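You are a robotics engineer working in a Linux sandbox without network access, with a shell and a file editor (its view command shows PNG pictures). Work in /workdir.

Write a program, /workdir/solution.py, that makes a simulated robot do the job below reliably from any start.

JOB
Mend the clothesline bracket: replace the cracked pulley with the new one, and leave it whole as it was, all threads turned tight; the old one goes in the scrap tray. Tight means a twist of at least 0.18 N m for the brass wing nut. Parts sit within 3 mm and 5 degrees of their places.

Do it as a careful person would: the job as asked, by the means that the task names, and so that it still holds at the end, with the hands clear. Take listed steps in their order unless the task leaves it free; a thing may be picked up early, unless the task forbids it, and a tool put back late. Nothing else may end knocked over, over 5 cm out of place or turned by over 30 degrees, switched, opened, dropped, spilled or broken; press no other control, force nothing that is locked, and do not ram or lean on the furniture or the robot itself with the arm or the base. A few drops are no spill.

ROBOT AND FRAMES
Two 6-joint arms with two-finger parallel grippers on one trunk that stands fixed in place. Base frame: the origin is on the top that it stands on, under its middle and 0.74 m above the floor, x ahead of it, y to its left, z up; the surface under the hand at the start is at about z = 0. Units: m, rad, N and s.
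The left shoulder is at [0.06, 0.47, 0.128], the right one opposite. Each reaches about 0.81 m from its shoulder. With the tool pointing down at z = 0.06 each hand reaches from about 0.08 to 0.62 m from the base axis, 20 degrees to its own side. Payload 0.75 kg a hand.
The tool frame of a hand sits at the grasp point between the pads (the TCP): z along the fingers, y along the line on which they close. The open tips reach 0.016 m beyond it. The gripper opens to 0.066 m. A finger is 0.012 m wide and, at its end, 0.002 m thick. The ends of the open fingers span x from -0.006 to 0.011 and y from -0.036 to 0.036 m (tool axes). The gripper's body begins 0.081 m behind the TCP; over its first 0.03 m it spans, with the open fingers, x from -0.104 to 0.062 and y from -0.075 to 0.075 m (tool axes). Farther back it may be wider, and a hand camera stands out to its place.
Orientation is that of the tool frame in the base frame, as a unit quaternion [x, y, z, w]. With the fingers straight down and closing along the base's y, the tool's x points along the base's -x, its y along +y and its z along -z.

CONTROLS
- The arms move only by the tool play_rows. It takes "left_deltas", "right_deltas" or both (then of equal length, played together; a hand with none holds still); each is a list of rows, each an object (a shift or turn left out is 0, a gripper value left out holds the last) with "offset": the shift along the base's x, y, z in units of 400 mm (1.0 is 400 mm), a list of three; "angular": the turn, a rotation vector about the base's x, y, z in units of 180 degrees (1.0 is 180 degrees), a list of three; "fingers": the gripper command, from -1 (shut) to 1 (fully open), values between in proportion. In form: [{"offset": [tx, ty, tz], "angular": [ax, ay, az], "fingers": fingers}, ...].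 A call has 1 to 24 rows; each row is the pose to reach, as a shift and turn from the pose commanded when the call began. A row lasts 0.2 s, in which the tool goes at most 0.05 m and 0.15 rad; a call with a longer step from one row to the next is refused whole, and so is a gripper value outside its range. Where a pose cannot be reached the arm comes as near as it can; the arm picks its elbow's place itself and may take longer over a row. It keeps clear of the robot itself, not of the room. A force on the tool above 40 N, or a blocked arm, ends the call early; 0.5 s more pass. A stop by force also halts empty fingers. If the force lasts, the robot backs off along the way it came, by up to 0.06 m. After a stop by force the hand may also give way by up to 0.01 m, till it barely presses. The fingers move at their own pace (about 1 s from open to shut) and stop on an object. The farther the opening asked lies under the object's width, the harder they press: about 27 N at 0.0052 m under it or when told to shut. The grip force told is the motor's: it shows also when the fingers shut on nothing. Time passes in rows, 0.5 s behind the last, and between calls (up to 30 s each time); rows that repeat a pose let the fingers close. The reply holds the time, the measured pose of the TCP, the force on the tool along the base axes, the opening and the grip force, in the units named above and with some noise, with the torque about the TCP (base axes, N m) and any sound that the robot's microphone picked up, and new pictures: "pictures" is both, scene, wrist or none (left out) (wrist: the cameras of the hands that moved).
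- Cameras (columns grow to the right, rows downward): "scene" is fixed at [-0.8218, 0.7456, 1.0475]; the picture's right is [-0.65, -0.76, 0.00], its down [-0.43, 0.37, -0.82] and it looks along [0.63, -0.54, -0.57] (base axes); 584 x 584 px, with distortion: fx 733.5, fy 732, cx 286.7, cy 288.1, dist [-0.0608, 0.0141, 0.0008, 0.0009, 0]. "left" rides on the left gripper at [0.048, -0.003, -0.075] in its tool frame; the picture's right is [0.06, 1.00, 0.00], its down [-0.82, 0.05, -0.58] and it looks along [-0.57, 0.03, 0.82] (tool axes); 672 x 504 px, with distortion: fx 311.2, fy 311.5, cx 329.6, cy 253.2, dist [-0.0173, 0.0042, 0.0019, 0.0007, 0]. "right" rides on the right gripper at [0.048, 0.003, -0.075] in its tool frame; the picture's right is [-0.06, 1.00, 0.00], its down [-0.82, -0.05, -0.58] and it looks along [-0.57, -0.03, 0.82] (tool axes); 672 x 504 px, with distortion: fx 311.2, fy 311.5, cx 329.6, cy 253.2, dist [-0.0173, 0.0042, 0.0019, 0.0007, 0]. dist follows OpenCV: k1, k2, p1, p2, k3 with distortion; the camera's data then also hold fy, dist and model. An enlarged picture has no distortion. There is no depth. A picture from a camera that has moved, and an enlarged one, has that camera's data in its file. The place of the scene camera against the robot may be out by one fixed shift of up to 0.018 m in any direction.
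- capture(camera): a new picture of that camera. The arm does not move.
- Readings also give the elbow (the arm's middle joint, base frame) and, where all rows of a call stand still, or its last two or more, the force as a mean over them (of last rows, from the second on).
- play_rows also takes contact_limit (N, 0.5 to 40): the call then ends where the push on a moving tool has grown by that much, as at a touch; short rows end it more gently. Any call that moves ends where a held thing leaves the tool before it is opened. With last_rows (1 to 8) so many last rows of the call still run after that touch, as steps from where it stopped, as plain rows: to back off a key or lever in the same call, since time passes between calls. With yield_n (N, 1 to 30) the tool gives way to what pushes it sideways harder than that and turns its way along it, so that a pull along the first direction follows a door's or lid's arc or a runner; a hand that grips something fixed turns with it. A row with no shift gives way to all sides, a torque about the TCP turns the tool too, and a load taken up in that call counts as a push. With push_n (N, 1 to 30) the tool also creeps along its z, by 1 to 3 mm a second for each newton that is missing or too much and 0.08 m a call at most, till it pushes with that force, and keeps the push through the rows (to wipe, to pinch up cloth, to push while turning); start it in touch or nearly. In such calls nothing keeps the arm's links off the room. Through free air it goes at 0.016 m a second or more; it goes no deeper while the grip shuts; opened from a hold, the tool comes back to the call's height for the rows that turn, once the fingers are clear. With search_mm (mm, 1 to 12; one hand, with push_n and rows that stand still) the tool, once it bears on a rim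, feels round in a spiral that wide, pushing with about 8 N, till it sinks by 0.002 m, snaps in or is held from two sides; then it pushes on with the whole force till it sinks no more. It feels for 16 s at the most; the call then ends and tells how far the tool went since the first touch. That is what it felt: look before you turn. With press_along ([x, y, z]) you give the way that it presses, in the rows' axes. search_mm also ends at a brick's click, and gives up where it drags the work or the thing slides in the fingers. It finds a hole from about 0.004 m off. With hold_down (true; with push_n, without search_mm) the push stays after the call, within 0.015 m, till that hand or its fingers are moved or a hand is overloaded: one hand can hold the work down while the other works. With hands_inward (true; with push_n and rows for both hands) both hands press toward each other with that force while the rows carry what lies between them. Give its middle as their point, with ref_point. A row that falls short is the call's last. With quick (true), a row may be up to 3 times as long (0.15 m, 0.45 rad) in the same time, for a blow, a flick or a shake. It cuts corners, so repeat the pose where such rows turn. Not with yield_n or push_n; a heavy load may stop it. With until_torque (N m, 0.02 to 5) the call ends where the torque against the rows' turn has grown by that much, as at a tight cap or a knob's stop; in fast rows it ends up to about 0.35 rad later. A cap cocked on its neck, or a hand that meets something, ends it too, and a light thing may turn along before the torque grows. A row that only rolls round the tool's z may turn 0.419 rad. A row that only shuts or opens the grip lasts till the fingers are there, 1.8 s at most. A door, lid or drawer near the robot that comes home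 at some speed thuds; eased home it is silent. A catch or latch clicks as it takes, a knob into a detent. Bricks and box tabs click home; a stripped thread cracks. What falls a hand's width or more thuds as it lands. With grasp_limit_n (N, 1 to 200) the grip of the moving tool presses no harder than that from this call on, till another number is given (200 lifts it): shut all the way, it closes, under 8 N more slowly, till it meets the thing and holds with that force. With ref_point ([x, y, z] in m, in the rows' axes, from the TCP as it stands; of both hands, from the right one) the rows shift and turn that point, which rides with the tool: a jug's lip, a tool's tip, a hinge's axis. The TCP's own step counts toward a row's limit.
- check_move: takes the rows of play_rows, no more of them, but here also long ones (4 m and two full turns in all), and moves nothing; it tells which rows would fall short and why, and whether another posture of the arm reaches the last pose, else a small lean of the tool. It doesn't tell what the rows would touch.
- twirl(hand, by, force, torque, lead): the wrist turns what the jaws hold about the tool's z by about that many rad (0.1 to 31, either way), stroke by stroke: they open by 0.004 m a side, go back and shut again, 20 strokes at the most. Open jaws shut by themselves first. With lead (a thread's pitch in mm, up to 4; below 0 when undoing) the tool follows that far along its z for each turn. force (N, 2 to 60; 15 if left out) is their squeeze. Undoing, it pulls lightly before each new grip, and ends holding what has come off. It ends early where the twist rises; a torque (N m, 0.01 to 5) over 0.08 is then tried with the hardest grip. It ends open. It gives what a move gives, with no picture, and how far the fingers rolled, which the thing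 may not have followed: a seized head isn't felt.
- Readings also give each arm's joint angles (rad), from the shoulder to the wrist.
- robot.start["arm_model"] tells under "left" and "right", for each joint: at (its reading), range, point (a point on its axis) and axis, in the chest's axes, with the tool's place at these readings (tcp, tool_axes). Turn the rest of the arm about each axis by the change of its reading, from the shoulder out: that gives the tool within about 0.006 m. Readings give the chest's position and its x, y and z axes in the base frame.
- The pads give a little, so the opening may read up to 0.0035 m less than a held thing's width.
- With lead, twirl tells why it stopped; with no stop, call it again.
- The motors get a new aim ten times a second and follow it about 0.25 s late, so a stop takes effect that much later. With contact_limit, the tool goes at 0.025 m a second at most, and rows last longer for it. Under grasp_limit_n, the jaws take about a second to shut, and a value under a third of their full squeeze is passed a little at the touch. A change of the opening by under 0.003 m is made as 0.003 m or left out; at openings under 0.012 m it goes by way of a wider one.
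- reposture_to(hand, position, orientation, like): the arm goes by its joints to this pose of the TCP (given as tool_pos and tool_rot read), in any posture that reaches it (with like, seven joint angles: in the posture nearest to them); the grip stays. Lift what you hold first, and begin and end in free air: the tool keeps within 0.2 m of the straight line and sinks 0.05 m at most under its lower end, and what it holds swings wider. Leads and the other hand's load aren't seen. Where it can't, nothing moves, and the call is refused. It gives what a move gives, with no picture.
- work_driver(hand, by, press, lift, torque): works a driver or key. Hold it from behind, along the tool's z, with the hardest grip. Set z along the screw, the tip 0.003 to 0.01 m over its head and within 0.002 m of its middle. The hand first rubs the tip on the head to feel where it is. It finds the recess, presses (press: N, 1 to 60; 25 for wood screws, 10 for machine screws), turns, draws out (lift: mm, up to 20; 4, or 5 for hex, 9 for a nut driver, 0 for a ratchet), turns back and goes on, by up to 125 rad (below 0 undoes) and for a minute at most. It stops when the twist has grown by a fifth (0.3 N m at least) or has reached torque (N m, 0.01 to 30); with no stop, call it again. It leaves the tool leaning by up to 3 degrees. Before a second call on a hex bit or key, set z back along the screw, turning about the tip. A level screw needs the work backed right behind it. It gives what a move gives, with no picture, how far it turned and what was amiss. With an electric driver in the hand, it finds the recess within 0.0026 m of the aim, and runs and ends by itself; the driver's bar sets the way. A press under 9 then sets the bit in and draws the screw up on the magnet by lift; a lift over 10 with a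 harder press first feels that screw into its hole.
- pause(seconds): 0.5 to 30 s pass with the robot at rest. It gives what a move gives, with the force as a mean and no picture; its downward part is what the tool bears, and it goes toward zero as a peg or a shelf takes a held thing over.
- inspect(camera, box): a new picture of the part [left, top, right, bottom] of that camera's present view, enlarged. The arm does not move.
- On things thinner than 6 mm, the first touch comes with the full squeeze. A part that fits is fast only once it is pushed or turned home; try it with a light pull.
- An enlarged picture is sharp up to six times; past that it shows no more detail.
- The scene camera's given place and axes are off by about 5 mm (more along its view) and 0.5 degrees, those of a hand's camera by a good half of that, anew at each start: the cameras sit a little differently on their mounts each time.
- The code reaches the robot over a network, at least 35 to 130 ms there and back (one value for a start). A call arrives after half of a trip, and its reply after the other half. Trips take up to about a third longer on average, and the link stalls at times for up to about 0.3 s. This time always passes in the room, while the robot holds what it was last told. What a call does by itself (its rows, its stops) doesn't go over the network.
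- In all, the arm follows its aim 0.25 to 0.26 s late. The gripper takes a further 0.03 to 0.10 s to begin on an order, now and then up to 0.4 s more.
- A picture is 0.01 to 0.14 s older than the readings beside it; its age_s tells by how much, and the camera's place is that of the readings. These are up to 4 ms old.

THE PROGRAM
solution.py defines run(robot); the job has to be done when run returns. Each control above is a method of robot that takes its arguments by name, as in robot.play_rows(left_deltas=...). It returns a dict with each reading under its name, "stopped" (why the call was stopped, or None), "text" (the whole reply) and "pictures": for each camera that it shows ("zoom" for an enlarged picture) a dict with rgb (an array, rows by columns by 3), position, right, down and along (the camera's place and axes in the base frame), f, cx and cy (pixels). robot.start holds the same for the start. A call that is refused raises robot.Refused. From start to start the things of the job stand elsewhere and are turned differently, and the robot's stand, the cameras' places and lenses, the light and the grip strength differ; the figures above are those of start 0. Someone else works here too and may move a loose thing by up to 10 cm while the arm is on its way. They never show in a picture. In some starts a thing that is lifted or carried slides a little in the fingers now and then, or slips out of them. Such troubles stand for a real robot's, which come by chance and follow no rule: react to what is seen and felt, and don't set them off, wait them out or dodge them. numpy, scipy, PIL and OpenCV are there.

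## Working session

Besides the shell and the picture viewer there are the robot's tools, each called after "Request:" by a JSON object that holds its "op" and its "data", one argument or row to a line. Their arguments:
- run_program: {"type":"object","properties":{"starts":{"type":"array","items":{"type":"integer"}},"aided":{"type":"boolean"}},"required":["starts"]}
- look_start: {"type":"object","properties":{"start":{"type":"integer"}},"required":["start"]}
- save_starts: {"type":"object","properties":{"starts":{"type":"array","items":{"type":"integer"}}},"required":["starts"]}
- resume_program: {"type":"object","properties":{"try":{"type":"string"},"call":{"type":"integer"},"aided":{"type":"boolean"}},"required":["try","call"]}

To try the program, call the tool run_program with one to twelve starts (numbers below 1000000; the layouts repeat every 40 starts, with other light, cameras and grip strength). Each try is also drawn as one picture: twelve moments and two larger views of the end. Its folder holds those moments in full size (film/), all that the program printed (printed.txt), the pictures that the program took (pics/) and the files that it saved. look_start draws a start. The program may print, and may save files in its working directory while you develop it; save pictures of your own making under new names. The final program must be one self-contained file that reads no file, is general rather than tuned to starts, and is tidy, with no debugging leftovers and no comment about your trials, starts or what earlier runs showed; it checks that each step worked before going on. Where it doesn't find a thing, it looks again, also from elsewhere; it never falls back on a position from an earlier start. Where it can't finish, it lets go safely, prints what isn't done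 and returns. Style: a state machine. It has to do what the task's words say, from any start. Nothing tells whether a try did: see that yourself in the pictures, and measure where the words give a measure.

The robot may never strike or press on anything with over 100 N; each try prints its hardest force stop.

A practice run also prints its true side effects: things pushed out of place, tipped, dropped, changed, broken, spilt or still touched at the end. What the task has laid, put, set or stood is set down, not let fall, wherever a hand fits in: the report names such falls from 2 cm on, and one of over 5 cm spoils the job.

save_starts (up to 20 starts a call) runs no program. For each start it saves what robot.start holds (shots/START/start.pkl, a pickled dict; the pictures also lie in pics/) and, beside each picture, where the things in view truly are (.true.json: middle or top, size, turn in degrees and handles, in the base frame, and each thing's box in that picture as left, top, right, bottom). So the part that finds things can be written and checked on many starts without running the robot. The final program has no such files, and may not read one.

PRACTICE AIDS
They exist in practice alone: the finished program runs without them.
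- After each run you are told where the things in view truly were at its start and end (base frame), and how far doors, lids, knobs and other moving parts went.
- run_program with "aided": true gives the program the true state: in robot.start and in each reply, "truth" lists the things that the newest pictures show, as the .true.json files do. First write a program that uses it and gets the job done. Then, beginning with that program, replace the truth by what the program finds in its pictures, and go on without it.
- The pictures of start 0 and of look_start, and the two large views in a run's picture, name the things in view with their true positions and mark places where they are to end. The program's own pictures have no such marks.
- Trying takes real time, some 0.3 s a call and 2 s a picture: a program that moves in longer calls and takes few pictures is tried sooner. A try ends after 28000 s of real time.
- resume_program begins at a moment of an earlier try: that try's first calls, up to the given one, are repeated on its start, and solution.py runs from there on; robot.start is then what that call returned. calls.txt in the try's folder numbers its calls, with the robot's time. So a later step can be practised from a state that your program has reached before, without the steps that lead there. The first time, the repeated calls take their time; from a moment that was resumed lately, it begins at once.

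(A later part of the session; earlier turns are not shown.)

```bash
cd /workdir/dev; cat src/30_arm.py src/40_room.py
```

```text
# ---------------------------------------------------------------- arms

class Trouble(Exception):
    """A step did not go as planned."""


class Arm:
    """One arm.  Its poses are the best guess of the true ones: the readings plus the slack.

    The slack is six joint offsets and a shift of the base; sightings of the bracket update it.
    """

    JOINTS = [0, 1, 3, 4, 5, 6]
    SHAKE = np.array([1, 1.5, -1.3, 1, 1, 1]) * 0.014

    def __init__(self, robot, side):
        self.robot, self.side = robot, side
        model, chest = robot.start['arm_model'][side], np.array(robot.start['chest position'])
        self.rest = np.array(model['at'])[self.JOINTS]
        self.limits = np.array(model['range'])[self.JOINTS]
        self.pivots = np.array(model['point'])[self.JOINTS] + chest
        self.axes = np.array(model['axis'])[self.JOINTS]
        self.axes /= np.linalg.norm(self.axes, axis=1, keepdims=True)
        self.rest_pose = frame(Rotation.from_matrix(np.array(model['tool_axes']).T).as_matrix(), model['tcp'] + chest)
        self.shoulder = self.pivots[1]
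        self.outward = np.sign(self.shoulder[1])
        self.slack, self.aligned_at = np.zeros(9), self.rest
        self.load = None
        self.read(robot.start)
        self.aim = self.joints
        self.listed_mount = inverse(self.chain(self.joints)[0]) @ camera_pose(robot.start['pictures'][side])
        self.mount, self.gains = self.listed_mount, np.ones(3)

    def chain(self, joints):
        """The tool's pose as the robot would read it, and its Jacobian."""
        pose, pivots, axes = np.eye(4), np.empty((6, 3)), np.empty((6, 3))
        for k, (pivot, axis, angle) in enumerate(zip(self.pivots, self.axes, joints - self.rest)):
            pivots[k], axes[k], rotation = apply(pose, pivot), pose[:3, :3] @ axis, turn(axis * angle)
            pose = pose @ frame(rotation, pivot - rotation @ pivot)
        pose = pose @ self.rest_pose
        return pose, np.vstack([np.cross(axes, pose[:3, 3] - pivots).T, axes.T])

    def solve(self, goal, joints):
        """Joint angles near the given ones at which the tool reads goal, and what is left over."""
        for _ in range(25):
            pose, jacobian = self.chain(joints)
            error = gap(goal, pose)
            if abs(error).max() < 1e-5:
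                break
            step = np.linalg.solve(jacobian.T @ jacobian + 1e-6 * np.eye(6), jacobian.T @ error)
            joints = joints + step * min(1, 0.5 / abs(step).max())
        return joints, abs(error).max()

    def where(self, joints, change=0.0):
        slack = self.slack + change
        return shifted(self.chain(joints + slack[:6])[0], slack[6:])

    @property
    def pose(self):
        return self.where(self.joints)

    def joints_for(self, pose, near=None):
        """Joint angles that put the tool at pose, or None if there are none within the limits."""
        seed = (self.rest if near is None else near).copy()
        seed[2] = max(seed[2], 0.3)
        if near is None:
            old, new = (np.arctan2(*(p[:3, 3] - self.shoulder)[1::-1]) for p in (self.rest_pose, pose))
            seed[0] += wrap(new - old) * self.axes[0, 2]
            now, jacobian = self.chain(seed)
            seed[5] += wrap(yaw_of(pose) - yaw_of(now)) * np.sign(jacobian[5, 5])
        joints, error = self.solve(shifted(pose, -self.slack[6:]), seed + self.slack[:6])
        joints = joints - self.slack[:6]
        if near is None:
            joints[5] = wrap(joints[5])
        margin = 0.02 if near is not None else 0.1
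        within = (joints > self.limits[:, 0] + margin).all() and (joints < self.limits[:, 1] - margin).all()
        return joints if error < 1e-4 and within else None

    def must_reach(self, pose, near):
        joints = self.joints_for(pose, near)
        if joints is None:
            raise Trouble(f'the {self.side} hand cannot reach {pose[:3, 3].round(3)}')
        return joints

    def strain(self, pose):
        """How awkward the pose is for this arm: 0 at an easy reach, 1 when stretched or folded."""
        reach = np.linalg.norm(pose[:3, 3] - 0.2 * pose[:3, 2] - self.shoulder)
        return ((reach - 0.38) / 0.19) ** 4 if reach < 0.585 else np.inf

    def between(self, start, end, step):
        """Poses on the straight line between two postures, each with joint angles close to it."""
        a, b = self.where(start)[:3, 3], self.where(end)[:3, 3]
        turning = sum(np.linalg.norm(gap(self.where(start + (end - start) * (k + 1) / 4),
                                         self.where(start + (end - start) * k / 4))[3:]) for k in range(4))
        count = int(max(np.linalg.norm(b - a) / step, turning / 0.11)) + 1
        for share in np.arange(1, count + 1) / count:
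            joints = start + share * (end - start)
            yield frame(self.where(joints)[:3, :3], a + share * (b - a)), joints

    def line(self, start, end, step):
        return [self.solve(shifted(pose, -self.slack[6:]), joints + self.slack[:6])[0] - self.slack[:6]
                for pose, joints in self.between(start, end, step)]

    def overhead(self, joints):
        """A few postures on the way from the present one to another, well above the table."""
        lifted = np.array([0, -0.25, 0, 0, 0, 0])
        return [self.aim + (joints - self.aim) * share + lifted * np.sin(np.pi * share) for share in np.linspace(0.125, 1, 8)]

    def rows(self, path):
        start, rows, last = self.chain(self.aim)[0], [], np.zeros(3)
        for joints in path:
            change = gap(self.chain(joints)[0], start)
            axis = change[3:] / max(np.linalg.norm(change[3:]), 1e-9)
            last = change[3:] + axis * 2 * np.pi * round(axis @ (last - change[3:]) / (2 * np.pi))
            rows.append({'offset': (change[:3] / 0.4).tolist(), 'angular': (last / np.pi).tolist()})
        return rows

    def accepts(self, path, alone=False):
        """Whether the robot could follow the path without meeting itself; alone: once the other arm has made way."""
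        picks = np.unique(np.linspace(0, len(path) - 1, 24).round().astype(int))
        try:
            reply = self.robot.check_move(**{self.side + '_deltas': self.rows([path[k] for k in picks])})
        except self.robot.Refused:
            return False
        return 'fall short' not in reply['text'] or alone and 'it does with the' in reply['text']

    def read(self, reply):
        reading = frame(Rotation.from_quat(reply[self.side + '_tool_rot']).as_matrix(), reply[self.side + '_tool_pos'])
        self.joints = self.solve(reading, np.array(reply[self.side + '_joint angles'])[self.JOINTS])[0]
        self.width = reply[self.side + '_width']
        self.force, self.torque = np.array(reply[self.side + '_force']), np.array(reply[self.side + '_torque'])

    def play(self, path, opening=None, **options):
        """Go through the joint angles in path.  Gives False if one of the options ended it early."""
        for first in range(0, len(path), 24):
            rows = self.rows(path[first:first + 24])
            if opening is not None:
                rows = [dict(row, fingers=opening / 0.033 - 1) for row in rows]
            reply = self.robot.play_rows(**{self.side + '_deltas': rows}, **options)
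            self.read(reply)
            stop, goal = reply['stopped'] or '', path[first:first + 24][-1]
            short = 'out of reach' in reply['text']
            self.aim = self.joints if stop or short or 'push_n' in options else goal
            if self.load and ('left the tool' in stop or self.width < self.load.kind.width / 2 - 0.002):
                raise Trouble(f'the {self.load.name} slipped out of the fingers')
            if short and abs(goal - self.joints).max() > 0.2 or stop and not options:
                raise Trouble(f'the {self.side} arm fell short: {stop or "out of reach"}')
            if stop:
                return False
        return True

    def glide(self, pose, step=0.012, **options):
        return self.play(self.line(self.aim, self.must_reach(pose, self.aim), step), **options)

    def shift(self, shift, step=0.012, **options):
        return self.glide(shifted(self.where(self.aim), shift), step, **options)

    def settle(self, pose, tolerance=0.0012):
        """Come to rest at pose.  A fading shake frees the joints from their friction."""
        goal = self.must_reach(pose, self.aim)
        for trust in (0.9, 0.6, 0.6):
            self.play(self.line(self.aim, goal, 0.012) + [goal + self.SHAKE * (1 - k / 12) * (-1) ** k for k in range(13)])
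            self.aim = self.aim + trust * (self.joints - self.aim)
            if np.linalg.norm(gap(pose, self.pose)[:3]) < tolerance:
                break

    def fingers(self, opening):
        self.play([self.aim] * 2, opening)

    def let_go(self, opening):
        self.load = None
        self.fingers(opening)

    def relax(self):
        """Take the load off a hand that bears on something: a stop on contact resets its aim."""
        self.shift(-0.006 * UP, 0.001, contact_limit=1)

    def seek(self):
        """Press straight down and feel round in a spiral till the held thing sinks."""
        if self.play([self.aim] * 2, push_n=8, press_along=[0, 0, -1], search_mm=5):
            self.relax()

    def rise(self, height):
        """Go up; a stretched arm draws in as it does."""
        pose = shifted(self.where(self.aim), UP * height)
        inward = (self.shoulder - pose[:3, 3]) * [0.06, 0.06, 0]
        self.glide(shifted(pose, inward * (self.strain(pose) == np.inf)))

    def twist(self, pivot, angle, rise=0.0, **options):
        """Turn the hand about the upright line through pivot, anticlockwise from above."""
        start, path, count = self.where(self.aim), [self.aim], int(abs(angle) / 0.135) + 1
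        for share in np.arange(1, count + 1) / count:
            path.append(self.must_reach(shifted(spun(start, pivot, angle * share), UP * rise * share), path[-1]))
        return self.play(path[1:], **options)

    def rolled(self, joints, angle):
        """The joint angles with the wrist alone turned, anticlockwise from above."""
        return joints + np.r_[np.zeros(5), angle * np.sign(self.chain(joints)[1][5, 5])]

    def roll(self, angle):
        count = int(abs(angle) / 0.4) + 1
        self.play([self.rolled(self.aim, angle * k / count) for k in range(1, count + 1)])

    def capture(self):
        return self.robot.capture(camera=self.side)['pictures'][self.side]

    def view(self, picture=None):
        picture = picture or self.capture()
        view = View(picture, self.gains)
        view.arm, view.width = self, self.width
        view.joints = self.solve(camera_pose(picture) @ inverse(self.listed_mount), self.joints)[0]
        return view

    def align_camera(self, picture):
        """Find where the camera truly sits, from the outline of the open fingers."""
        view, body = View(picture, self.gains), fingers_body(self.width)
        view.pose = self.listed_mount
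        fit = view.fit(body, lambda x: view.pose @ inverse(moved(view.pose, x)), np.diag([0.003] * 3 + [0.005] * 3),
                       view.match(body, np.eye(4), 40, True)[1], True, (12, 8, 4, 2, 2))
        if fit.support > 0.7:
            self.mount = moved(self.listed_mount, fit.values)
        return fit.support > 0.7


# ---------------------------------------------------------------- the room

class Thing:
    """A loose thing.  Its place is 'seat', 'table', 'tray', 'hand', 'astray' (on the bracket) or None (unknown)."""

    def __init__(self, name, kind, seat=None, place=None):
        self.name, self.kind, self.seat, self.place = name, kind, seat, place
        self.pose = None        # in the room, as last seen
        self.in_hand = None     # in the tool's axes, while it is held
        self.tight = place == 'seat'

    def seen_at(self, pose):
        """All things look alike after half a turn, so take the way round that is nearer to the last one."""
        flipped = self.pose is not None and abs(yaw_from(self.pose, pose)) > np.pi / 2
        self.pose = pose @ at(yaw=np.pi * flipped)


class Room:
    """What is known about the table and the things on it."""

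    CELL, CORNER, CELLS = 0.005, np.array([-0.35, -0.7]), (220, 280)

    def __init__(self, arms):
        self.arms, self.bracket = arms, None
        # The covariance of the bracket's x, y and yaw and of both arms' slack.
        self.doubt = np.diag(np.square([0.03, 0.03, 0.1] + 2 * [0.03, 0.03, 0.03, 0.04, 0.04, 0.04, 0.002, 0.002, 0.002]))
        self.nuts = [Thing('wing nut', NUT, at(x, 0, 0.088), 'seat') for x in (-0.09, 0.09)]
        self.bar = Thing('keeper bar', BAR, at(z=0.078), 'seat')
        self.old = Thing('cracked pulley', pulley_kind('cream'), at(z=0.059), 'seat')
        self.new = Thing('new pulley', pulley_kind('green'), at(z=0.059))
        self.tray = Thing('scrap tray', TRAY)
        self.things = self.nuts + [self.bar, self.old, self.new, self.tray]
        self.free = np.zeros(self.CELLS, bool)
        self.margin = np.ones(self.CELLS)

    def seat_of(self, thing):
        return self.bracket @ thing.seat

    def lying(self, without=()):
        return [thing for thing in self.things
                if thing.place not in (None, 'hand') and thing.pose is not None and thing not in without]

    def furnish(self, view, without=(), bracket=True):
        """Tell the view where its camera is and what else is in sight."""
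        arm = view.arm
        view.tool = arm.where(view.joints)
        view.pose = view.tool @ arm.mount
        view.below = [(thing.kind.body, thing.pose) for thing in self.lying(without)]
        if bracket and self.bracket is not None:
            view.below.append((BRACKET.body, self.bracket))
        view.above = [(fingers_body(view.width), view.tool)]
        if arm.load and arm.load not in without:
            view.above.append((arm.load.kind.body, view.tool @ arm.load.in_hand))

    def assembly(self):
        """The bracket with the pulley and bar that sit on it, as one body."""
        seated = [thing for thing in (self.old, self.new, self.bar) if thing.place == 'seat']
        parts = [part._replace(points=apply(thing.seat, part.points), traced=part.colour != 'cream')
                 for thing in seated for part in thing.kind.body]
        return BRACKET.body + parts, seated

    def put_bracket(self, pose):
        for thing in self.things:
            if thing.place == 'seat':
                thing.pose = pose @ (thing.seat if self.bracket is None else inverse(self.bracket) @ thing.pose)
        self.bracket = pose

    def find_bracket(self, views):
        """Look for two green pulleys with the bar between them, and take the clearest sighting."""
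        body, sightings = self.assembly()[0], []
        for view in views:
            self.furnish(view)
            spots = [point for point, area in view.blobs('green', 0.07) if 2e-4 < area < 5e-3 and np.hypot(*point[:2]) < 0.6]
            guesses = [at(*(a + b)[:2] / 2, 0, np.arctan2(*(a - b)[1::-1]) + error) for a, b in itertools.combinations(spots, 2)
                       if 0.14 < np.linalg.norm(a - b) < 0.24 for error in (-0.2, -0.1, 0, 0.1, 0.2)]
            sightings.append(self.sight(view, body, guesses, 30, (0.02, 0.02, 0.02, 0.04, 0.04, 0.1)))
        quality, pose = max(sightings, key=lambda sighting: sighting[0])
        if quality < 80 or abs(pose[2, 3]) > 0.04:
            return False
        self.put_bracket(at(*apply(pose, 0.08 * UP)[:2], 0, yaw_of(pose)))
        aligned = [view for view in views if self.align(view)]
        # The steel arm is longer at the end that bears the wall plate.
        votes = 0
        for view, end in itertools.product(aligned, (-1, 1)):
            self.furnish(view)
            pixels = view.pixels(apply(inverse(view.pose) @ self.bracket, box(np.arange(170, 181, 2) * end, (-5, 0, 5), (56,))))
            votes += end * (view.inside(pixels) & (sample(view.shows['grey'].view(np.uint8), pixels[None])[0] > 0)).sum()
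        if votes < 0:
            self.put_bracket(self.bracket @ at(yaw=np.pi))
        return True

    def align(self, view):
        """Update the arms' slack and the bracket's pose from what the view shows of the bracket."""
        arm, (body, seated) = view.arm, self.assembly()
        self.furnish(view, seated, bracket=False)
        first = 3 + 9 * self.arms.index(arm)
        drift = np.zeros(len(self.doubt))
        drift[first:first + 6] = 0.003 + 0.015 * min(np.linalg.norm((view.joints - arm.aligned_at) * [1, 1, 1, 1, 1, 0.2]), 1)
        spread = np.linalg.cholesky(self.doubt + np.diag(drift ** 2))

        def bracket(x):
            return moved(self.bracket, np.r_[x[:2], 0, 0, 0, x[2]])

        def seen(x):
            return view.tool @ inverse(arm.where(view.joints, x[first:first + 9])) @ bracket(x)
        score, match = view.match(body, self.bracket, 50)
        for start in [match] * int(score > 0.15) + [None]:
            fit = view.fit(body, seen, spread, start)
            if fit.support > 0.65 and fit.edges > 40 and np.linalg.norm(np.linalg.solve(spread, fit.values)) < 6:
                self.put_bracket(bracket(fit.values))
                self.doubt, arm.aligned_at = fit.spread @ fit.spread.T, view.joints
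                for each, change in zip(self.arms, fit.values[3:].reshape(2, 9)):
                    each.slack = each.slack + change
                return True
        return False

    @staticmethod
    def trace(view, body, pose, spread):
        """Fit the body's outline from that pose.  Gives the fit's quality (0 if it fails) and pose."""
        fit = view.fit(body, lambda x: moved(pose, x), np.diag(spread))
        return fit.edges * fit.support ** 3 * (fit.support > 0.65 and fit.edges > 15), moved(pose, fit.values)

    def sight(self, view, body, guesses, reach, spread):
        """Slide the guesses to where they match, and trace the body from the most promising ones."""
        matches = sorted((view.match(body, guess, reach) for guess in guesses), key=lambda match: -match[0])
        if body is BAR.body and matches:
            # Only its ends tell where the bar lies lengthwise, and they may be far from the guess.
            matches = sorted((view.match(body, matches[0][1] @ at(x), reach) for x in np.arange(-0.12, 0.13, 0.02)),
                             key=lambda match: -match[0])
        traces = [self.trace(view, body, pose, spread) for score, pose in matches[:4] if score > max(0.2, 0.7 * matches[0][0])]
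        return max(traces, key=lambda trace: trace[0], default=(0, None))

    def follow(self, view, thing):
        """Look for a thing where it was last seen, and close by."""
        self.furnish(view, [thing])
        body, last, spread = thing.kind.body, level(thing.pose), (0.01, 0.01, 0.004, 0.02, 0.02, 0.3)
        pinned = thing is self.bar and thing.place == 'seat'
        if pinned:
            last, spread = frame(last[:3, :3], self.seat_of(thing)[:3, 3]), (0.001, 0.001, 0.002, 0.01, 0.01, 0.02)
        quality, pose = self.trace(view, body, last, spread)
        for yaws, reach in [] if pinned else ((angles(2, np.pi) if thing is self.tray else [0], 40), (thing.kind.yaws, 80)):
            other = self.sight(view, body, [last @ at(yaw=yaw) for yaw in yaws], reach, spread)
            if other[0] > 1.05 * quality:
                quality, pose = other
            if quality:
                break
        if quality:
            thing.seen_at(pose)
        return quality > 0

    def search(self, views, thing):
        """Look for a thing anywhere on the table, and take its clearest sighting."""
        colour = next(part.colour for part in thing.kind.body if part.colour)
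        size, best, found = np.prod(np.ptp(thing.kind.points, axis=0)[:2]), 0, None
        for view in views:
            self.furnish(view, [thing])
            spots = [(abs(np.log(area / size)), point) for point, area in view.blobs(colour, thing.kind.height / 2)
                     if 0.12 * size < area < 2.5 * size and np.hypot(*point[:2]) < 0.62]
            for _, point in sorted(spots, key=lambda spot: spot[0])[:8]:
                guesses = [at(*point[:2], 0, yaw) for yaw in thing.kind.yaws]
                quality, pose = self.sight(view, thing.kind.body, guesses, 60, (0.02, 0.02, 0.008, 0.03, 0.03, 0.3))
                if quality > best and abs(pose[2, 3]) < 0.03 and self.on_wood(view, thing, pose):
                    best, found = quality, at(*pose[:2, 3], 0, yaw_of(pose))
        if best:
            thing.seen_at(found)
            thing.place = 'table'
        return best > 0

    @staticmethod
    def on_wood(view, thing, pose):
        """Whether the table or known things show round the thing, as they do not round a printed one."""
        strokes, numbers = view.paint(thing.kind.body, pose)
        own = np.array([stroke.own for stroke in strokes] + [False])[numbers]
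        ring = (cv2.dilate(own.view(np.uint8), np.ones((21, 21))) > 0) & ~own
        return ring.any() and (view.shows['wood'] | (numbers >= 0))[ring].mean() > 0.5

    def measure_hold(self, view, thing):
        """Find how the thing sits in the fingers."""
        self.furnish(view, [thing])
        spread = np.diag([0.004, 0.0007, 0.004, 0.02, 0.15, 0.3 if thing.kind is NUT else 0.03])
        for tilt in (0, -0.35, 0.35, -0.7, 0.7):
            pad = at(z=0.012)
            guess = pad @ turned(y=tilt) @ inverse(pad) @ thing.in_hand
            start = view.match(thing.kind.body, view.tool @ guess, 30, True)[1] if thing.kind is not BAR else None
            fit = view.fit(thing.kind.body, lambda x: view.tool @ moved(guess, x), spread, start, True, (14, 8, 5, 3, 2))
            if fit.support > 0.65 and fit.edges > 25:
                thing.in_hand = moved(guess, fit.values)
                return True
        return False

    def cells(self):
        return np.dstack([np.moveaxis(np.indices(self.CELLS), 0, -1) * self.CELL + self.CORNER, np.zeros(self.CELLS)])

    def map_table(self, views):
        """Mark where bare table was seen.  Anything else that is not a known thing is an obstacle."""
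        cells = self.cells()
        for view in views:
            self.furnish(view)
            points = apply(inverse(view.pose), cells)
            pixels, wood = view.pixels(points), view.shows['wood'] & (view.paint()[1] < 0)
            seen = (points[..., 2] > 0) & view.inside(pixels) & (sample(wood.view(np.uint8), np.clip(pixels, 0, 2000)) > 0)
            self.free |= ndimage.binary_opening(seen, iterations=2)
        known = self.distances(cells.reshape(-1, 1, 3) + 0.02 * UP, unknown=False).min(axis=1).reshape(self.CELLS) < 0.035
        if self.tray.pose is not None:
            known |= np.linalg.norm(cells - self.tray.pose[:3, 3], axis=2) < 0.05
        patches = ndimage.label(ndimage.binary_closing(self.free | known, iterations=2))[0]
        low = patches == np.bincount(patches[patches > 0]).argmax()
        self.margin = (ndimage.distance_transform_edt(low) - ndimage.distance_transform_edt(~low)) * self.CELL

    def lookup(self, grid, points):
        index = np.clip(np.round((points[..., :2] - self.CORNER) / self.CELL).astype(int), 0, np.subtract(self.CELLS, 1))
        return grid[index[..., 0], index[..., 1]]

    def distances(self, points, without=(), unknown=True):
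        """For each cloud of points, how near it comes to each obstacle."""
        obstacles = [(POLE, np.eye(4))] + [(thing.kind.solids, thing.pose) for thing in self.lying(without)]
        if self.bracket is not None:
            obstacles.append((BRACKET.solids, self.bracket))
        columns = []
        for solids, pose in obstacles:
            local = apply(inverse(pose), points.reshape(-1, 3)).astype(np.float32).T
            gaps = [(faces[:, :3].astype(np.float32) @ local + faces[:, 3:].astype(np.float32)).max(axis=0) for faces in solids]
            columns.append(np.min(gaps, axis=0).reshape(len(points), -1).min(axis=1))
        if unknown:
            # What was not seen as table may rise steeply, up to the height of a standing leaflet.
            z = points[..., 2]
            columns.append(np.maximum(self.lookup(self.margin, points) + (z - 0.01) / 3, z - 0.27).min(axis=1))
        return np.array(columns).T
```

```bash
cd /workdir/dev; cat src/50_plan.py
```

```text
# ---------------------------------------------------------------- planning

# A hand's pose at a thing, and the way (a unit vector) along which it comes and goes.
Move = namedtuple('Move', 'cost arm pose way')
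NO_MOVE = Move(np.inf, None, None, None)
HOVER = 0.075
COLUMN = disc(28, range(0, 127, 14), corners=16)      # the space that a pulley sweeps on its way down


def crowding(distances):
    """What it costs to come that near to the obstacles (the last axis)."""
    cost = 3 * (np.clip(1 - distances / 0.025, 0, None) ** 2 + np.clip(1 - distances / 0.005, 0, None) ** 2).sum(axis=-1)
    return np.where(distances.min(axis=-1) < -0.003, np.inf, cost)


class Planner:
    """Chooses hands, grasps, free spots and routes."""

    def __init__(self, room):
        self.room = room

    def best(self, options, clouds, without):
        """The cheapest of the moves that the robot can make.  clouds(move) is the space that one sweeps."""
        options = [move._replace(cost=move.cost + max(move.arm.strain(shifted(move.pose, move.way * step)) for step in (0, HOVER)))
                   for move in options]
        options = sorted((move for move in options if move.cost < np.inf), key=lambda move: move.cost)[:160]
        if not options:
            return NO_MOVE
        costs = crowding(self.room.distances(np.array([clouds(move) for move in options]), without))
        costs += [move.cost for move in options]
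        refusals = 0
        for k in np.argsort(costs):
            _, arm, pose, way = options[k]
            if costs[k] == np.inf or refusals == 12:
                break
            low = arm.joints_for(pose)
            high = None if low is None else arm.joints_for(shifted(pose, way * HOVER), low)
            if high is not None:
                if arm.accepts(arm.overhead(high) + arm.line(high, low, 0.02), True):
                    return options[k]._replace(cost=costs[k])
                refusals += 1
        return NO_MOVE

    def pick(self, arm, thing, grasps):
        """The best of the grasps, coming from above or along the leaning fingers."""
        hand, loose = hand_points(thing.kind.opening), thing.place != 'seat'

        def clouds(move):
            return np.vstack([apply(move.pose, hand) + move.way * step for step in (0, 0.02, 0.045, HOVER)]
                             + [apply(thing.pose, thing.kind.points) + move.way * step for step in (0.015, 0.03, 0.045, 0.06) if loose])
        options = []
        for pose in (thing.pose @ grasp for grasp in grasps):
            lean = np.pi - tilt_of(pose)
            cost = 2 * lean + 0.05 * abs(yaw_from(arm.pose, pose))
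            options += [Move(cost, arm, pose, way) for way in [UP] + [-pose[:3, 2]] * int(loose and lean > 0.1)]
        return self.best(options, clouds, [thing])

    def drag(self, arm, tray, shift):
        """The best pinch on the tray's wall for drawing it by shift."""
        hand = hand_points(TRAY.opening)
        options = [Move(0, arm, tray.pose @ grasp, UP) for grasp in TRAY.grasps[0]]
        return self.best(options, lambda move: np.vstack([apply(move.pose, hand) + UP * step + shift * share
                                                          for step in (0, 0.03, HOVER) for share in (0, 1)]), [tray])

    def put(self, arm, thing, in_hand, goals):
        """The best hand pose that brings the held thing to one of the goals, given as (cost, pose)."""
        hand, count = hand_points(thing.kind.opening), len(thing.kind.grasps[0])
        seated = any(goal[2, 3] > 0.05 for _, goal in goals)
        points = hand if seated else np.vstack([hand, apply(in_hand, thing.kind.points)])
        options = [Move(cost, arm, goal @ at(yaw=yaw) @ inverse(in_hand), UP) for cost, goal in goals for yaw in angles(count)]
        options = [move._replace(cost=move.cost + 0.1 * abs(yaw_from(arm.pose, move.pose))) for move in options]
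        return self.best(options, lambda move: np.vstack([apply(move.pose, points) + UP * step
                                                          for step in (0, 0.02, 0.045, HOVER)]), [thing])

    def transfer(self, thing, goals):
        """The best pick from which the same hand can go on to a goal, or else the best pick of all."""
        picks = sorted(((self.pick(arm, thing, grasps), grasps[0]) for arm in self.room.arms for grasps in thing.kind.grasps),
                       key=lambda entry: entry[0].cost)
        best, least = picks[0][0], picks[0][0].cost + 12
        for move, grasp in picks:
            if goals and move.cost < least:
                total = move.cost + self.put(move.arm, thing, inverse(grasp), goals).cost
                if total < least:
                    best, least = move, total
        return best

    def spots(self, thing, near, arms):
        """Free places on the table for the thing, as (cost, pose): near a pose, and within the arms' reach."""
        room, steps = self.room, np.arange(-0.3, 0.31, 0.02)
        yaws = yaw_of(room.bracket) + angles(4)[:max(4 // len(thing.kind.grasps[0]), 1)]
        poses = [at(near[0, 3] + x, near[1, 3] + y, 0, yaw) for x in steps for y in steps for yaw in yaws]
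        points = np.array([apply(pose, thing.kind.points) for pose in poses])
        space = np.minimum(room.distances(points, [thing], unknown=False).min(axis=1), room.lookup(room.margin, points).min(axis=1) - 0.02)
        costs = [3 * apart(pose, near) + 100 * max(0.05 - clear, 0) + sum(arm.strain(pose @ grasp_at(0, 0)) for arm in arms)
                 if clear > 0.02 and pose[0, 3] > 0.06 and room.lookup(room.free, pose[:3, 3]) else np.inf
                 for pose, clear in zip(poses, space)]
        return [(costs[k], poses[k]) for k in np.argsort(costs)[:6 * len(yaws) + 4] if costs[k] < np.inf]

    def seats(self, thing):
        """The ways in which a thing fits its seat, as (cost, pose).  The bar should go back as it was."""
        yaws = angles(6, np.pi) if thing.kind is NUT else angles(2) if thing.kind is BAR else [0]
        return [(yaw * (thing.kind is BAR), self.room.seat_of(thing) @ at(yaw=yaw)) for yaw in yaws]

    def tray_spots(self):
        """The places in the tray that are most open from above, as (cost, pose)."""
        room = self.room
        poses = [level(room.tray.pose) @ at(x, y, 0.004) for x in np.linspace(-0.021, 0.021, 7) for y in np.linspace(-0.016, 0.016, 5)]
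        costs = crowding(room.distances(np.array([apply(pose, COLUMN) for pose in poses]), [room.old])) / 2
        return [(costs[k], poses[k]) for k in np.argsort(costs)[:6] if costs[k] < np.inf]

    def headroom(self, tray):
        """The space beside a pulley that comes down near the middle of a tray with that pose."""
        poses = [level(tray) @ at(x, y) for x in (-0.01, 0, 0.01) for y in (-0.006, 0, 0.006)]
        return self.room.distances(np.array([apply(pose, COLUMN) for pose in poses]), self.room.things, False).min(axis=1).max()

    def strokes(self, nut, last):
        """The hand's pose in the middle of the half turn in which it works the nut on its stud.

        The last stroke of tightening is shorter, and begins along the nut's wings.
        """
        seat, hand = self.room.seat_of(nut), hand_points(NUT.opening)
        yaws = yaw_from(seat, nut.pose) + 0.2 + angles(2) if last else angles(48)
        phases = [0, -0.8, -1.65] if last else [0, 0.8, 1.65, 0.8, 0, -0.8, -1.65]
        options = [(arm, seat @ grasp_at(0.0075, yaw)) for arm in self.room.arms for yaw in yaws]
        sweep = np.vstack([apply(turned(z=-phase), hand) for phase in np.linspace(-1.7, max(phases) + 0.05, 9)])
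        costs = crowding(self.room.distances(np.array([apply(pose, sweep) for _, pose in options]), [nut]))
        costs += [arm.strain(pose) + 0.05 * abs(wrap(2 * yaw_of(inverse(seat) @ pose) + np.pi)) for arm, pose in options]
        for k in np.argsort(costs):
            arm, pose = options[k]
            joints = arm.joints_for(pose) if costs[k] < np.inf else None
            high = None if joints is None else arm.joints_for(shifted(pose, UP * HOVER), joints)
            if high is not None:
                rolls = [arm.rolled(joints, phase) for phase in phases]
                if abs(np.array(rolls)[:, 5]).max() < arm.limits[5, 1] - 0.08 and arm.accepts(arm.overhead(high) + rolls, True):
                    return Move(costs[k], arm, pose, UP)
        return NO_MOVE

    def route(self, arm, pose):
        """The joint angles at the corners of a clear way to the pose: up, across and down."""
        end, start = arm.joints_for(pose), arm.where(arm.aim)
        if end is None:
            raise Trouble(f'the {arm.side} hand cannot reach {pose[:3, 3].round(3)}')
        points = hand_points(max(arm.width, 0.05))
        if arm.load:
            points = np.vstack([points, apply(arm.load.in_hand, arm.load.kind.points)])
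        routes, least = [], np.inf
        heights = np.unique(np.maximum(np.arange(0.06, 0.34, 0.03), min(start[2, 3], pose[2, 3])))
        for cost, height, bow in sorted((3 * height + 4 * bow, height, bow) for height in heights for bow in (0, 0.07, 0.14)):
            if cost > least + 0.5:
                break
            a, b = (shifted(p, UP * max(height - p[2, 3], 0)) for p in (start, pose))
            stops = [arm.joints_for(a, arm.aim), arm.joints_for(b, end)]
            if bow and not any(stop is None for stop in stops):
                middle, joints = (a[:3, 3] + b[:3, 3]) / 2, (stops[0] + stops[1]) / 2
                away = middle * [1, 1, 0] + [0.02, 0, 0]
                stops.insert(1, arm.joints_for(frame(arm.where(joints)[:3, :3], middle + bow * away / np.linalg.norm(away)), joints))
            if any(stop is None for stop in stops):
                continue
            swept = np.vstack([apply(p, points) for leg in zip(stops, stops[1:]) for p, _ in arm.between(*leg, 0.025)])
            distances = np.r_[self.room.distances(swept[None])[0], swept[:, 2].min()]
            routes.append((cost + crowding(distances - 0.008), stops + [end]))
            least = min(least, routes[-1][0])
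        for cost, stops in sorted(routes, key=lambda route: route[0])[:6]:
            if cost < np.inf and arm.accepts([q for leg in zip([arm.aim] + stops, stops) for q in arm.line(*leg, 0.04)]):
                return stops
        raise Trouble(f'the {arm.side} hand has no clear way to {pose[:3, 3].round(3)}')
```

```bash
cd /workdir/dev; cat src/60_job.py
```

```text
# ---------------------------------------------------------------- the job

class Job:
    """The state machine.  Each state is a method that returns the next state."""

    # Where a hand looks from, at a height that clears everything: x, distance to its own side, yaw, lean.
    LOOKOUTS = [(0.34, 0.2, 0, 0), (0.27, 0.17, 0, 0), (0.19, 0.17, 0, 0), (0.11, 0.17, 0, 0),
                (0.06, 0.2, 1.57, 0), (0.06, 0.2, 3.07, 0), (0.03, 0.2, 3.07, -0.3)]
    HIGH = 0.3
    FIRM, TIGHT = 0.25, 0.36        # twists above the free-running reading: the least and the aim (0.18 N m is asked for)

    def __init__(self, robot):
        self.robot = robot
        self.arms = [Arm(robot, 'left'), Arm(robot, 'right')]
        self.room = Room(self.arms)
        self.plan = Planner(self.room)
        self.thing = None           # what the present state works on
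        self.troubles = Counter()
        self.idle_twist = {arm: [] for arm in self.arms}
        self.tray_drawn = self.checked = False

    def run(self):
        state = self.survey
        for _ in range(150):
            try:
                state = state()
            except (Trouble, self.robot.Refused) as trouble:
                print(f'{state.__name__}: {trouble}')
                self.troubles[state.__name__, self.thing] += 1
                state = self.recover if max(self.troubles.values()) <= 8 else None
            if state is None:
                break
        self.finish()

    # ---- states

    def survey(self):
        """Align the cameras, then find the bracket, the tray, the new pulley and the free table."""
        room, views = self.room, []
        for arm in self.arms:
            arm.play(arm.line(arm.aim, arm.must_reach(self.home(arm), None), 0.04), 0.066)
        for arm in self.arms:
            shots = [arm.capture()]
            shift = -0.03 * self.troubles['survey', None]
            for x, y, yaw, lean in self.LOOKOUTS + [(0.15, 0.25, 1.57, 0), (0.25, 0.4, 0, 0)]:
                pose = hand_down(x + shift * (x > 0.1), y * arm.outward, self.HIGH, -yaw * arm.outward, lean)
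                arm.play(arm.line(arm.aim, arm.must_reach(pose, None), 0.04))
                if len(shots) <= len(self.LOOKOUTS):
                    shots.append(arm.capture())
            arm.gains = white_balance(shots[:5])
            if not any(arm.align_camera(shot) for shot in shots):
                raise Trouble(f'the {arm.side} camera does not show its fingers')
            views += [arm.view(shot) for shot in shots]
        if room.bracket is None and not room.find_bracket(views):
            raise Trouble('the bracket is not in sight')
        for thing in (room.tray, room.new):
            room.search(views, thing)
        room.map_table(views)
        return self.decide

    def decide(self):
        """Choose the next step from where the things are."""
        room = self.room
        to_swap = room.old.place == 'seat' or room.new.place != 'seat'
        steps = [(self.find, thing, thing.place is None) for thing in reversed(room.things)]
        steps += [(self.lay_aside, thing, thing.place == 'astray') for thing in room.nuts]
        steps += [(self.unscrew, nut, nut.place == 'seat' and (to_swap or room.bar.place != 'seat')) for nut in room.nuts]
        steps += [(self.lay_aside, room.bar, room.bar.place == 'astray' or to_swap and room.bar.place == 'seat'),
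                  (self.scrap, room.old, room.old.place != 'tray'),
                  (self.mount, room.new, room.new.place != 'seat'),
                  (self.mount, room.bar, room.bar.place != 'seat')]
        steps += [(self.mount, nut, nut.place != 'seat') for nut in room.nuts]
        steps += [(self.tighten, nut, not nut.tight) for nut in room.nuts]
        for state, self.thing, due in steps + [(self.inspect, None, not self.checked)]:
            if due:
                print(state.__name__, self.thing.name if self.thing else '')
                return state
        return None

    def find(self):
        """Look round for a thing that is not where it was, nearest places first."""
        room, thing = self.room, self.thing
        last = room.bracket if thing.pose is None else thing.pose
        points = [(x, y) for x in (-0.04, 0.07, 0.18, 0.29, 0.37) for y in np.arange(-0.36, 0.37, 0.18)]
        for point in [last[:2, 3]] + sorted(points, key=lambda point: apart(at(*point), last)):
            view = self.look_at(at(*point), 0.2 + 0.02 * (self.troubles['find', thing] % 3))
            if view and (thing.pose is not None and room.follow(view, thing) or room.search([view], thing)):
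                self.classify(thing)
                return self.decide
        raise Trouble(f'the {thing.name} is not in sight')

    def unscrew(self):
        nut = self.thing
        work = self.begin_strokes(nut)
        arm = work.arm
        for _ in range(40):
            self.grip_nut(work, nut, 1)
            nut.tight, before = False, arm.pose
            arm.twist(nut.pose[:3, 3], np.pi / 2 - self.phase(work), 0.0005)
            nut.pose = nut.pose @ at(yaw=yaw_from(before, arm.pose))
            if self.offset(nut)[2] > 0.0025 and self.comes_off(arm):
                self.lift(arm, nut, UP, 0.03)
                self.set_aside(arm, nut)
                return self.decide
            arm.fingers(NUT.opening)
        raise Trouble('the wing nut does not come off')

    def lay_aside(self):
        arm = self.pick(self.thing, [])
        if arm:
            self.set_aside(arm, self.thing)
        return self.decide

    def scrap(self):
        """Put the cracked pulley in the tray."""
        room, old = self.room, self.thing
        if self.plan.headroom(room.tray.pose) < 0.008 and not self.tray_drawn:
            self.thing = room.tray
            return self.free_tray
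        arm = self.pick(old, self.plan.tray_spots())
        for _ in range(4 if arm else 0):
            move = self.plan.put(arm, old, old.in_hand, self.plan.tray_spots())
            if move is NO_MOVE or move.cost > 40:
                self.set_aside(arm, old, self.arms)
                break
            before = room.tray.pose
            self.travel(arm, shifted(move.pose, UP * (HOVER + 0.02)))
            view = self.look(arm)
            if not room.follow(view, room.tray) and not room.search([view], room.tray):
                self.set_aside(arm, old)
                room.tray.place = None
                break
            if apart(before, room.tray.pose) < 0.004 and abs(yaw_from(before, room.tray.pose)) < 0.1:
                self.set_down(arm, old, move.pose @ old.in_hand)
                break
        else:
            if arm:
                raise Trouble('the scrap tray does not stay in its place')
        return self.decide

    def free_tray(self):
        """Draw the tray a little way out from under the bracket."""
        room, tray = self.room, self.thing
        options = []
        for way, length in itertools.product(angles(16), (0.012, 0.02, 0.028, 0.036)):
            shift = length * at(yaw=way)[:3, 0]
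            pose = shifted(tray.pose, shift)
            if room.distances(apply(pose, TRAY.points)[None], [tray]).min() > 0.006:
                options.append((length - 3 * min(self.plan.headroom(pose), 0.016), shift))
        for _, shift in sorted(options, key=lambda option: option[0])[:6]:
            move = min((self.plan.drag(arm, tray, shift) for arm in self.arms), key=lambda move: move.cost)
            if move is not NO_MOVE:
                if self.close_on(move, tray):
                    self.tray_drawn = True
                    move.arm.settle(shifted(move.arm.pose, shift), 0.003)
                    self.release(move.arm, tray, 'table')
                return self.decide
        self.tray_drawn = True
        raise Trouble('the scrap tray cannot be drawn into the open')

    def mount(self):
        """Put the new pulley on its axle, the bar on its studs or a wing nut on its stud."""
        room, thing = self.room, self.thing
        arm = self.pick(thing, self.plan.seats(thing))
        if arm:
            move = self.plan.put(arm, thing, thing.in_hand, self.plan.seats(thing))
            if move is NO_MOVE:
                self.set_aside(arm, thing, self.arms)
            else:
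                self.thread(arm, thing, move.pose, *{room.new: (0.027, 0), room.bar: (0.0245, 0)}.get(thing, (0.0145, 0.0065)))
                self.release(arm, thing, 'seat')
        return self.decide

    def tighten(self):
        nut, bears = self.thing, False
        work = self.begin_strokes(nut)
        for _ in range(24):
            arm = work.arm
            self.grip_nut(work, nut, -1)
            height, before = self.offset(nut)[2], arm.pose
            twist = self.drive(work, nut, 0.004 * (height > 0.0045))
            nut.pose = nut.pose @ at(yaw=yaw_from(before, arm.pose))
            arm.fingers(NUT.opening)
            if twist > (self.FIRM if bears else self.TIGHT):
                arm.rise(0.055)
                nut.tight = True
                return self.decide if height < 0.003 else self.unscrew
            if twist > 0.1 and not bears:
                arm.rise(0.055)
                self.refind(arm, nut)
                work, bears = self.begin_strokes(nut, True) or self.begin_strokes(nut), True
        raise Trouble('the wing nut does not come tight')

    def inspect(self):
        """See once more that everything is where it belongs."""
        room = self.room
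        for thing in room.nuts + [room.bar, room.tray, room.old]:
            view = self.look_at(thing.pose, thing.pose[2, 3] + 0.13)
            if view and not room.follow(view, thing):
                thing.place = None
            elif view:
                self.classify(thing)
        self.checked = all(thing.place == 'seat' for thing in room.nuts + [room.bar]) and room.old.place == 'tray'
        return self.decide

    def recover(self):
        """Get both hands free and clear, and forget the place of what was dropped."""
        for arm in self.arms:
            thing = arm.load
            if thing and arm.width > 0.002:
                self.thing = thing
                arm.rise(0.03)
                self.set_aside(arm, thing)
                continue
            if thing:
                thing.pose, thing.place = arm.pose @ thing.in_hand, None
            arm.let_go(0.066 if arm.width > 0.005 else 0.03)
            if arm.pose[2, 3] < 0.15:
                arm.rise(0.05)
        return self.survey if not self.room.free.any() else self.decide

    def finish(self):
        room = self.room
        for arm in self.arms:
            try:
                if arm.load:
                    self.set_aside(arm, arm.load)
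                if room.free.any():
                    self.travel(arm, self.home(arm))
            except (Trouble, self.robot.Refused) as trouble:
                print(f'finish: {trouble}')
        undone = [f'the {thing.name} is not in its place' for thing in room.nuts + [room.bar, room.new] if thing.place != 'seat']
        undone += ['a wing nut is not tight' for nut in room.nuts if not nut.tight]
        undone += ['the cracked pulley is not in the scrap tray'] * (room.old.place != 'tray')
        print('Not done: ' + '; '.join(undone) if undone else 'Done: the bracket is mended.')

    # ---- steps that the states share

    def home(self, arm):
        return hand_down(0.25, 0.4 * arm.outward, self.HIGH)

    def travel(self, arm, pose, opening=None):
        """Take the hand to the pose, with the other one out of the way."""
        for other in self.arms:
            if other is not arm and apart(other.pose, self.home(other)) > 0.05:
                self.fly(other, self.home(other), None)
        self.fly(arm, pose, opening)

    def fly(self, arm, pose, opening):
        for stop in self.plan.route(arm, pose):
            if abs(stop - arm.aim).max() > 0.003:
                arm.play(arm.line(arm.aim, stop, 0.03), opening)
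        if opening and abs(arm.width - opening) > 0.002:
            arm.fingers(opening)

    def look(self, arm):
        view = arm.view()
        self.room.align(view)
        self.room.furnish(view)
        return view

    def look_at(self, pose, height):
        """A view from above the pose, or None if no hand gets there."""
        hand = hand_points(0.066)
        options = [Move(0.1 * abs(wrap(yaw)) + 2 * abs(lean) + 0.5 * apart(arm.pose, pose), arm,
                        hand_down(*pose[:2, 3], 0, yaw, lean) @ at(z=-height), UP * 0.1)
                   for arm in self.arms for yaw in angles(8) for lean in (0, -0.4, 0.4)]
        move = self.plan.best(options, lambda move: apply(move.pose, hand), [])
        if move is NO_MOVE:
            return None
        self.travel(move.arm, move.pose, 0.066)
        return self.look(move.arm)

    def refind(self, arm, thing):
        """Look for the thing under the hand.  Gives how far it is from where it was thought to be."""
        view = self.look(arm)
        before = thing.pose
        if not self.room.follow(view, thing) and (thing.place == 'seat' or not self.room.search([view], thing)):
            thing.place = None
            raise Trouble(f'the {thing.name} is not where it was')
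        return apart(before, thing.pose) + 0.02 * abs(yaw_from(before, thing.pose))

    def close_on(self, move, thing):
        """Bring the fingers round the thing by sight and shut them.  Gives False if it has moved."""
        arm = move.arm
        grasp = inverse(thing.pose) @ move.pose
        self.travel(arm, shifted(move.pose, move.way * HOVER), thing.kind.opening)
        if self.refind(arm, thing) > 0.008:
            return False
        arm.settle(shifted(thing.pose @ grasp, move.way * (thing.kind.height + 0.008)), 0.002)
        if self.refind(arm, thing) > 0.008:
            arm.shift(move.way * 0.05)
            return False
        for _ in range(3):
            arm.settle(thing.pose @ grasp)
            self.refind(arm, thing)
            if np.linalg.norm(gap(thing.pose @ grasp, arm.pose)[:3]) < 0.002:
                break
        self.shut(arm, thing)
        return True

    @staticmethod
    def shut(arm, thing):
        thing.in_hand = inverse(arm.pose) @ thing.pose
        arm.fingers(0.0)
        if not -0.0045 < arm.width - thing.kind.width < 0.003:
            raise Trouble(f'the fingers missed the {thing.name} (opening {arm.width:.4f})')

    def lift(self, arm, thing, way, length):
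        arm.load, thing.place = thing, 'hand'
        if not arm.shift(way * length, 0.006, contact_limit=22):
            arm.load = thing.place = None
            raise Trouble(f'the {thing.name} does not come free')
        thing.tight = False
        self.room.measure_hold(arm.view(), thing)

    def watch_load(self, arm):
        """Look at the held thing and at the bracket.  Gives the thing's offset from its seat."""
        view, thing = self.look(arm), arm.load
        if not self.room.measure_hold(view, thing):
            raise Trouble(f'the {thing.name} does not show in the fingers')
        thing.pose = view.tool @ thing.in_hand
        return self.offset(thing)

    def pick(self, thing, goals):
        """Pick the thing up, if possible with a hand that can go on to a goal.  Gives that arm or None."""
        move = self.plan.transfer(thing, goals)
        if move is NO_MOVE:
            raise Trouble(f'no hand can get at the {thing.name}')
        if not self.close_on(move, thing):
            return None
        self.lift(move.arm, thing, move.way, 0.05)
        return move.arm

    def set_aside(self, arm, thing, arms=None):
        """Lay the held thing on a free part of the table that the given arms reach."""
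        move = self.plan.put(arm, thing, thing.in_hand, self.plan.spots(thing, arm.pose, arms or [arm]))
        if move is NO_MOVE:
            raise Trouble(f'there is no room for the {thing.name}')
        goal = move.pose @ thing.in_hand
        self.travel(arm, shifted(move.pose, UP * 0.05))
        self.set_down(arm, thing, goal)

    def set_down(self, arm, thing, goal):
        self.room.measure_hold(self.look(arm), thing)
        for height in (0.034, 0.004):
            arm.settle(shifted(goal, UP * height) @ inverse(thing.in_hand), 0.002)
        arm.shift(-0.008 * UP, 0.003)
        self.release(arm, thing, 'table')

    def thread(self, arm, thing, pose, length, rest):
        """Lower the held thing over a pin of that length, till it is rest above its seat."""
        room = self.room
        hover = thing.seat @ at(z=length + 0.006, yaw=yaw_from(room.seat_of(thing), pose @ thing.in_hand))
        self.travel(arm, shifted(pose, UP * (length + 0.03)))
        self.watch_load(arm)
        for attempt in range(5):
            for _ in range(4):
                arm.settle(room.bracket @ hover @ inverse(thing.in_hand), 0.0008)
                offset = self.watch_load(arm)
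                if np.hypot(*offset[:2]) < 0.001:
                    break
            # Seeking by feel would turn a wing nut in the fingers, so that is steered in by sight first.
            if thing.kind is NUT and attempt < 3:
                offset = self.steer_in(arm, offset, length, rest)
            else:
                for _ in range(2):
                    arm.seek()
                    offset = self.watch_load(arm)
                    if offset[2] < rest + 0.004 or np.hypot(*offset[:2]) > 0.004:
                        break
            if np.hypot(*offset[:2]) < 0.006 and offset[2] < rest + 0.004 and tilt_of(thing.pose) < 0.2:
                return
            arm.shift(UP * (length + 0.015 - offset[2]), 0.006)
            if np.pi - tilt_of(thing.in_hand) > 0.25 and thing.kind is NUT:
                break
        raise Trouble(f'the {thing.name} does not go on')

    def steer_in(self, arm, offset, length, rest):
        """Rest the held thing lightly on the pin's tip, nudge it to the middle till it sinks, and follow it down."""
        arm.shift(UP * (length - 0.006 - offset[2]), 0.002)
        for _ in range(10):
            offset = self.watch_load(arm)
            aside = np.hypot(*offset[:2])
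            if offset[2] < rest + 0.002 or aside > 0.005:
                break
            if offset[2] < length - 0.002 and aside < 0.0015:
                arm.shift(UP * (rest - offset[2]) / 1.5, 0.002)
            else:
                arm.shift(-offset * [1, 1, 0] * max(1, 0.001 / aside) - 0.0004 * UP)
        return offset

    def release(self, arm, thing, place):
        """Open the fingers, rise, and see where the thing has stayed."""
        arm.relax()
        thing.pose, thing.place = arm.pose @ thing.in_hand, place
        arm.let_go(thing.kind.opening)
        arm.rise(0.055)
        self.refind(arm, thing)
        self.classify(thing)

    def offset(self, thing):
        return thing.pose[:3, 3] - self.room.seat_of(thing)[:3, 3]

    def classify(self, thing):
        """Tell from a thing's pose whether it is on its seat, in the tray or just lying there."""
        room = self.room
        if thing is room.tray:
            thing.place = 'table'
            return
        offset, in_tray = self.offset(thing), (inverse(room.tray.pose) @ thing.pose)[:3, 3]
        if np.hypot(*offset[:2]) < 0.008 and -0.008 < offset[2] < (0.012 if thing.kind is NUT else 0.006):
            thing.place = 'seat'
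        elif thing is room.old and (abs(in_tray) < [0.032, 0.028, 0.012]).all():
            thing.place = 'tray'
        else:
            thing.place = 'table' if thing.pose[2, 3] < 0.025 else 'astray'

    def begin_strokes(self, nut, last=False):
        """Take a hand over the nut.  Gives the plan of its strokes, or None if there is none for the last one."""
        work = self.plan.strokes(nut, last)
        if work is NO_MOVE:
            if last:
                return None
            raise Trouble('no hand can work the wing nut')
        self.travel(work.arm, shifted(work.pose, UP * HOVER), NUT.opening)
        self.refind(work.arm, nut)
        return work

    @staticmethod
    def phase(work):
        """How far the hand is turned from the middle of its stroke."""
        return yaw_from(work.pose, work.arm.where(work.arm.aim))

    def grip_nut(self, work, nut, sense):
        """Take the nut by its hub, along its wings, early in a stroke of that sense."""
        arm = work.arm
        for attempt in range(5):
            start = sense * max(wrap(sense * yaw_from(work.pose, nut.pose) + 0.45, np.pi) - 0.45, -np.pi / 2 - 0.08)
            pose = at(*nut.pose[:3, 3]) @ grasp_at(0.0075, yaw_of(work.pose) + np.pi + start)
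            error, roll = apply(inverse(arm.pose), pose[:3, 3]), start - self.phase(work)
            if attempt and (abs(error) < [0.0015, 0.002, 0.0015]).all() and abs(roll) < 0.2:
                break
            if abs(roll) > 0.3:
                arm.roll(roll)
            arm.settle(shifted(pose, UP * 0.026 * (error[2] > 0.04)))
            self.refind(arm, nut)
        self.shut(arm, nut)

    @staticmethod
    def comes_off(arm):
        """Pull lightly on the held nut.  If its thread still holds it, the hand goes back."""
        start, height = arm.where(arm.aim), arm.pose[2, 3]
        for step in (0.01, 0.005, 0.005):
            arm.shift(step * UP)
            if arm.force[2] < -10:
                break
            if arm.pose[2, 3] - height > 0.007:
                return True
        arm.glide(start)
        return False

    def drive(self, work, nut, push):
        """Screw the nut down to the end of the stroke, or till it is tight.  Gives the twist that it bears.

        The hand aims deeper by push while it turns, to start the thread.
        """
        arm, pivot, idle, twists = work.arm, nut.pose[:3, 3], self.idle_twist[work.arm], [0.0, 0.0]
        if push:
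            arm.shift(-push * UP)
        while (left := np.pi / 2 + self.phase(work)) > 0.06 and np.mean(twists[-2:]) < self.TIGHT and len(twists) < 50:
            if len(twists) % 16 != 2:
                arm.twist(pivot, -0.06)
            elif arm.twist(pivot, -left, -0.0005 * left / np.pi, until_torque=0.1):
                idle.append(arm.torque[2])
            twists.append(arm.torque[2] - (np.median(idle[-5:]) if idle else 0.15))
        if push:
            arm.shift(push * UP)
        return np.mean(twists[-2:])


def run(robot):
    Job(robot).run()
```

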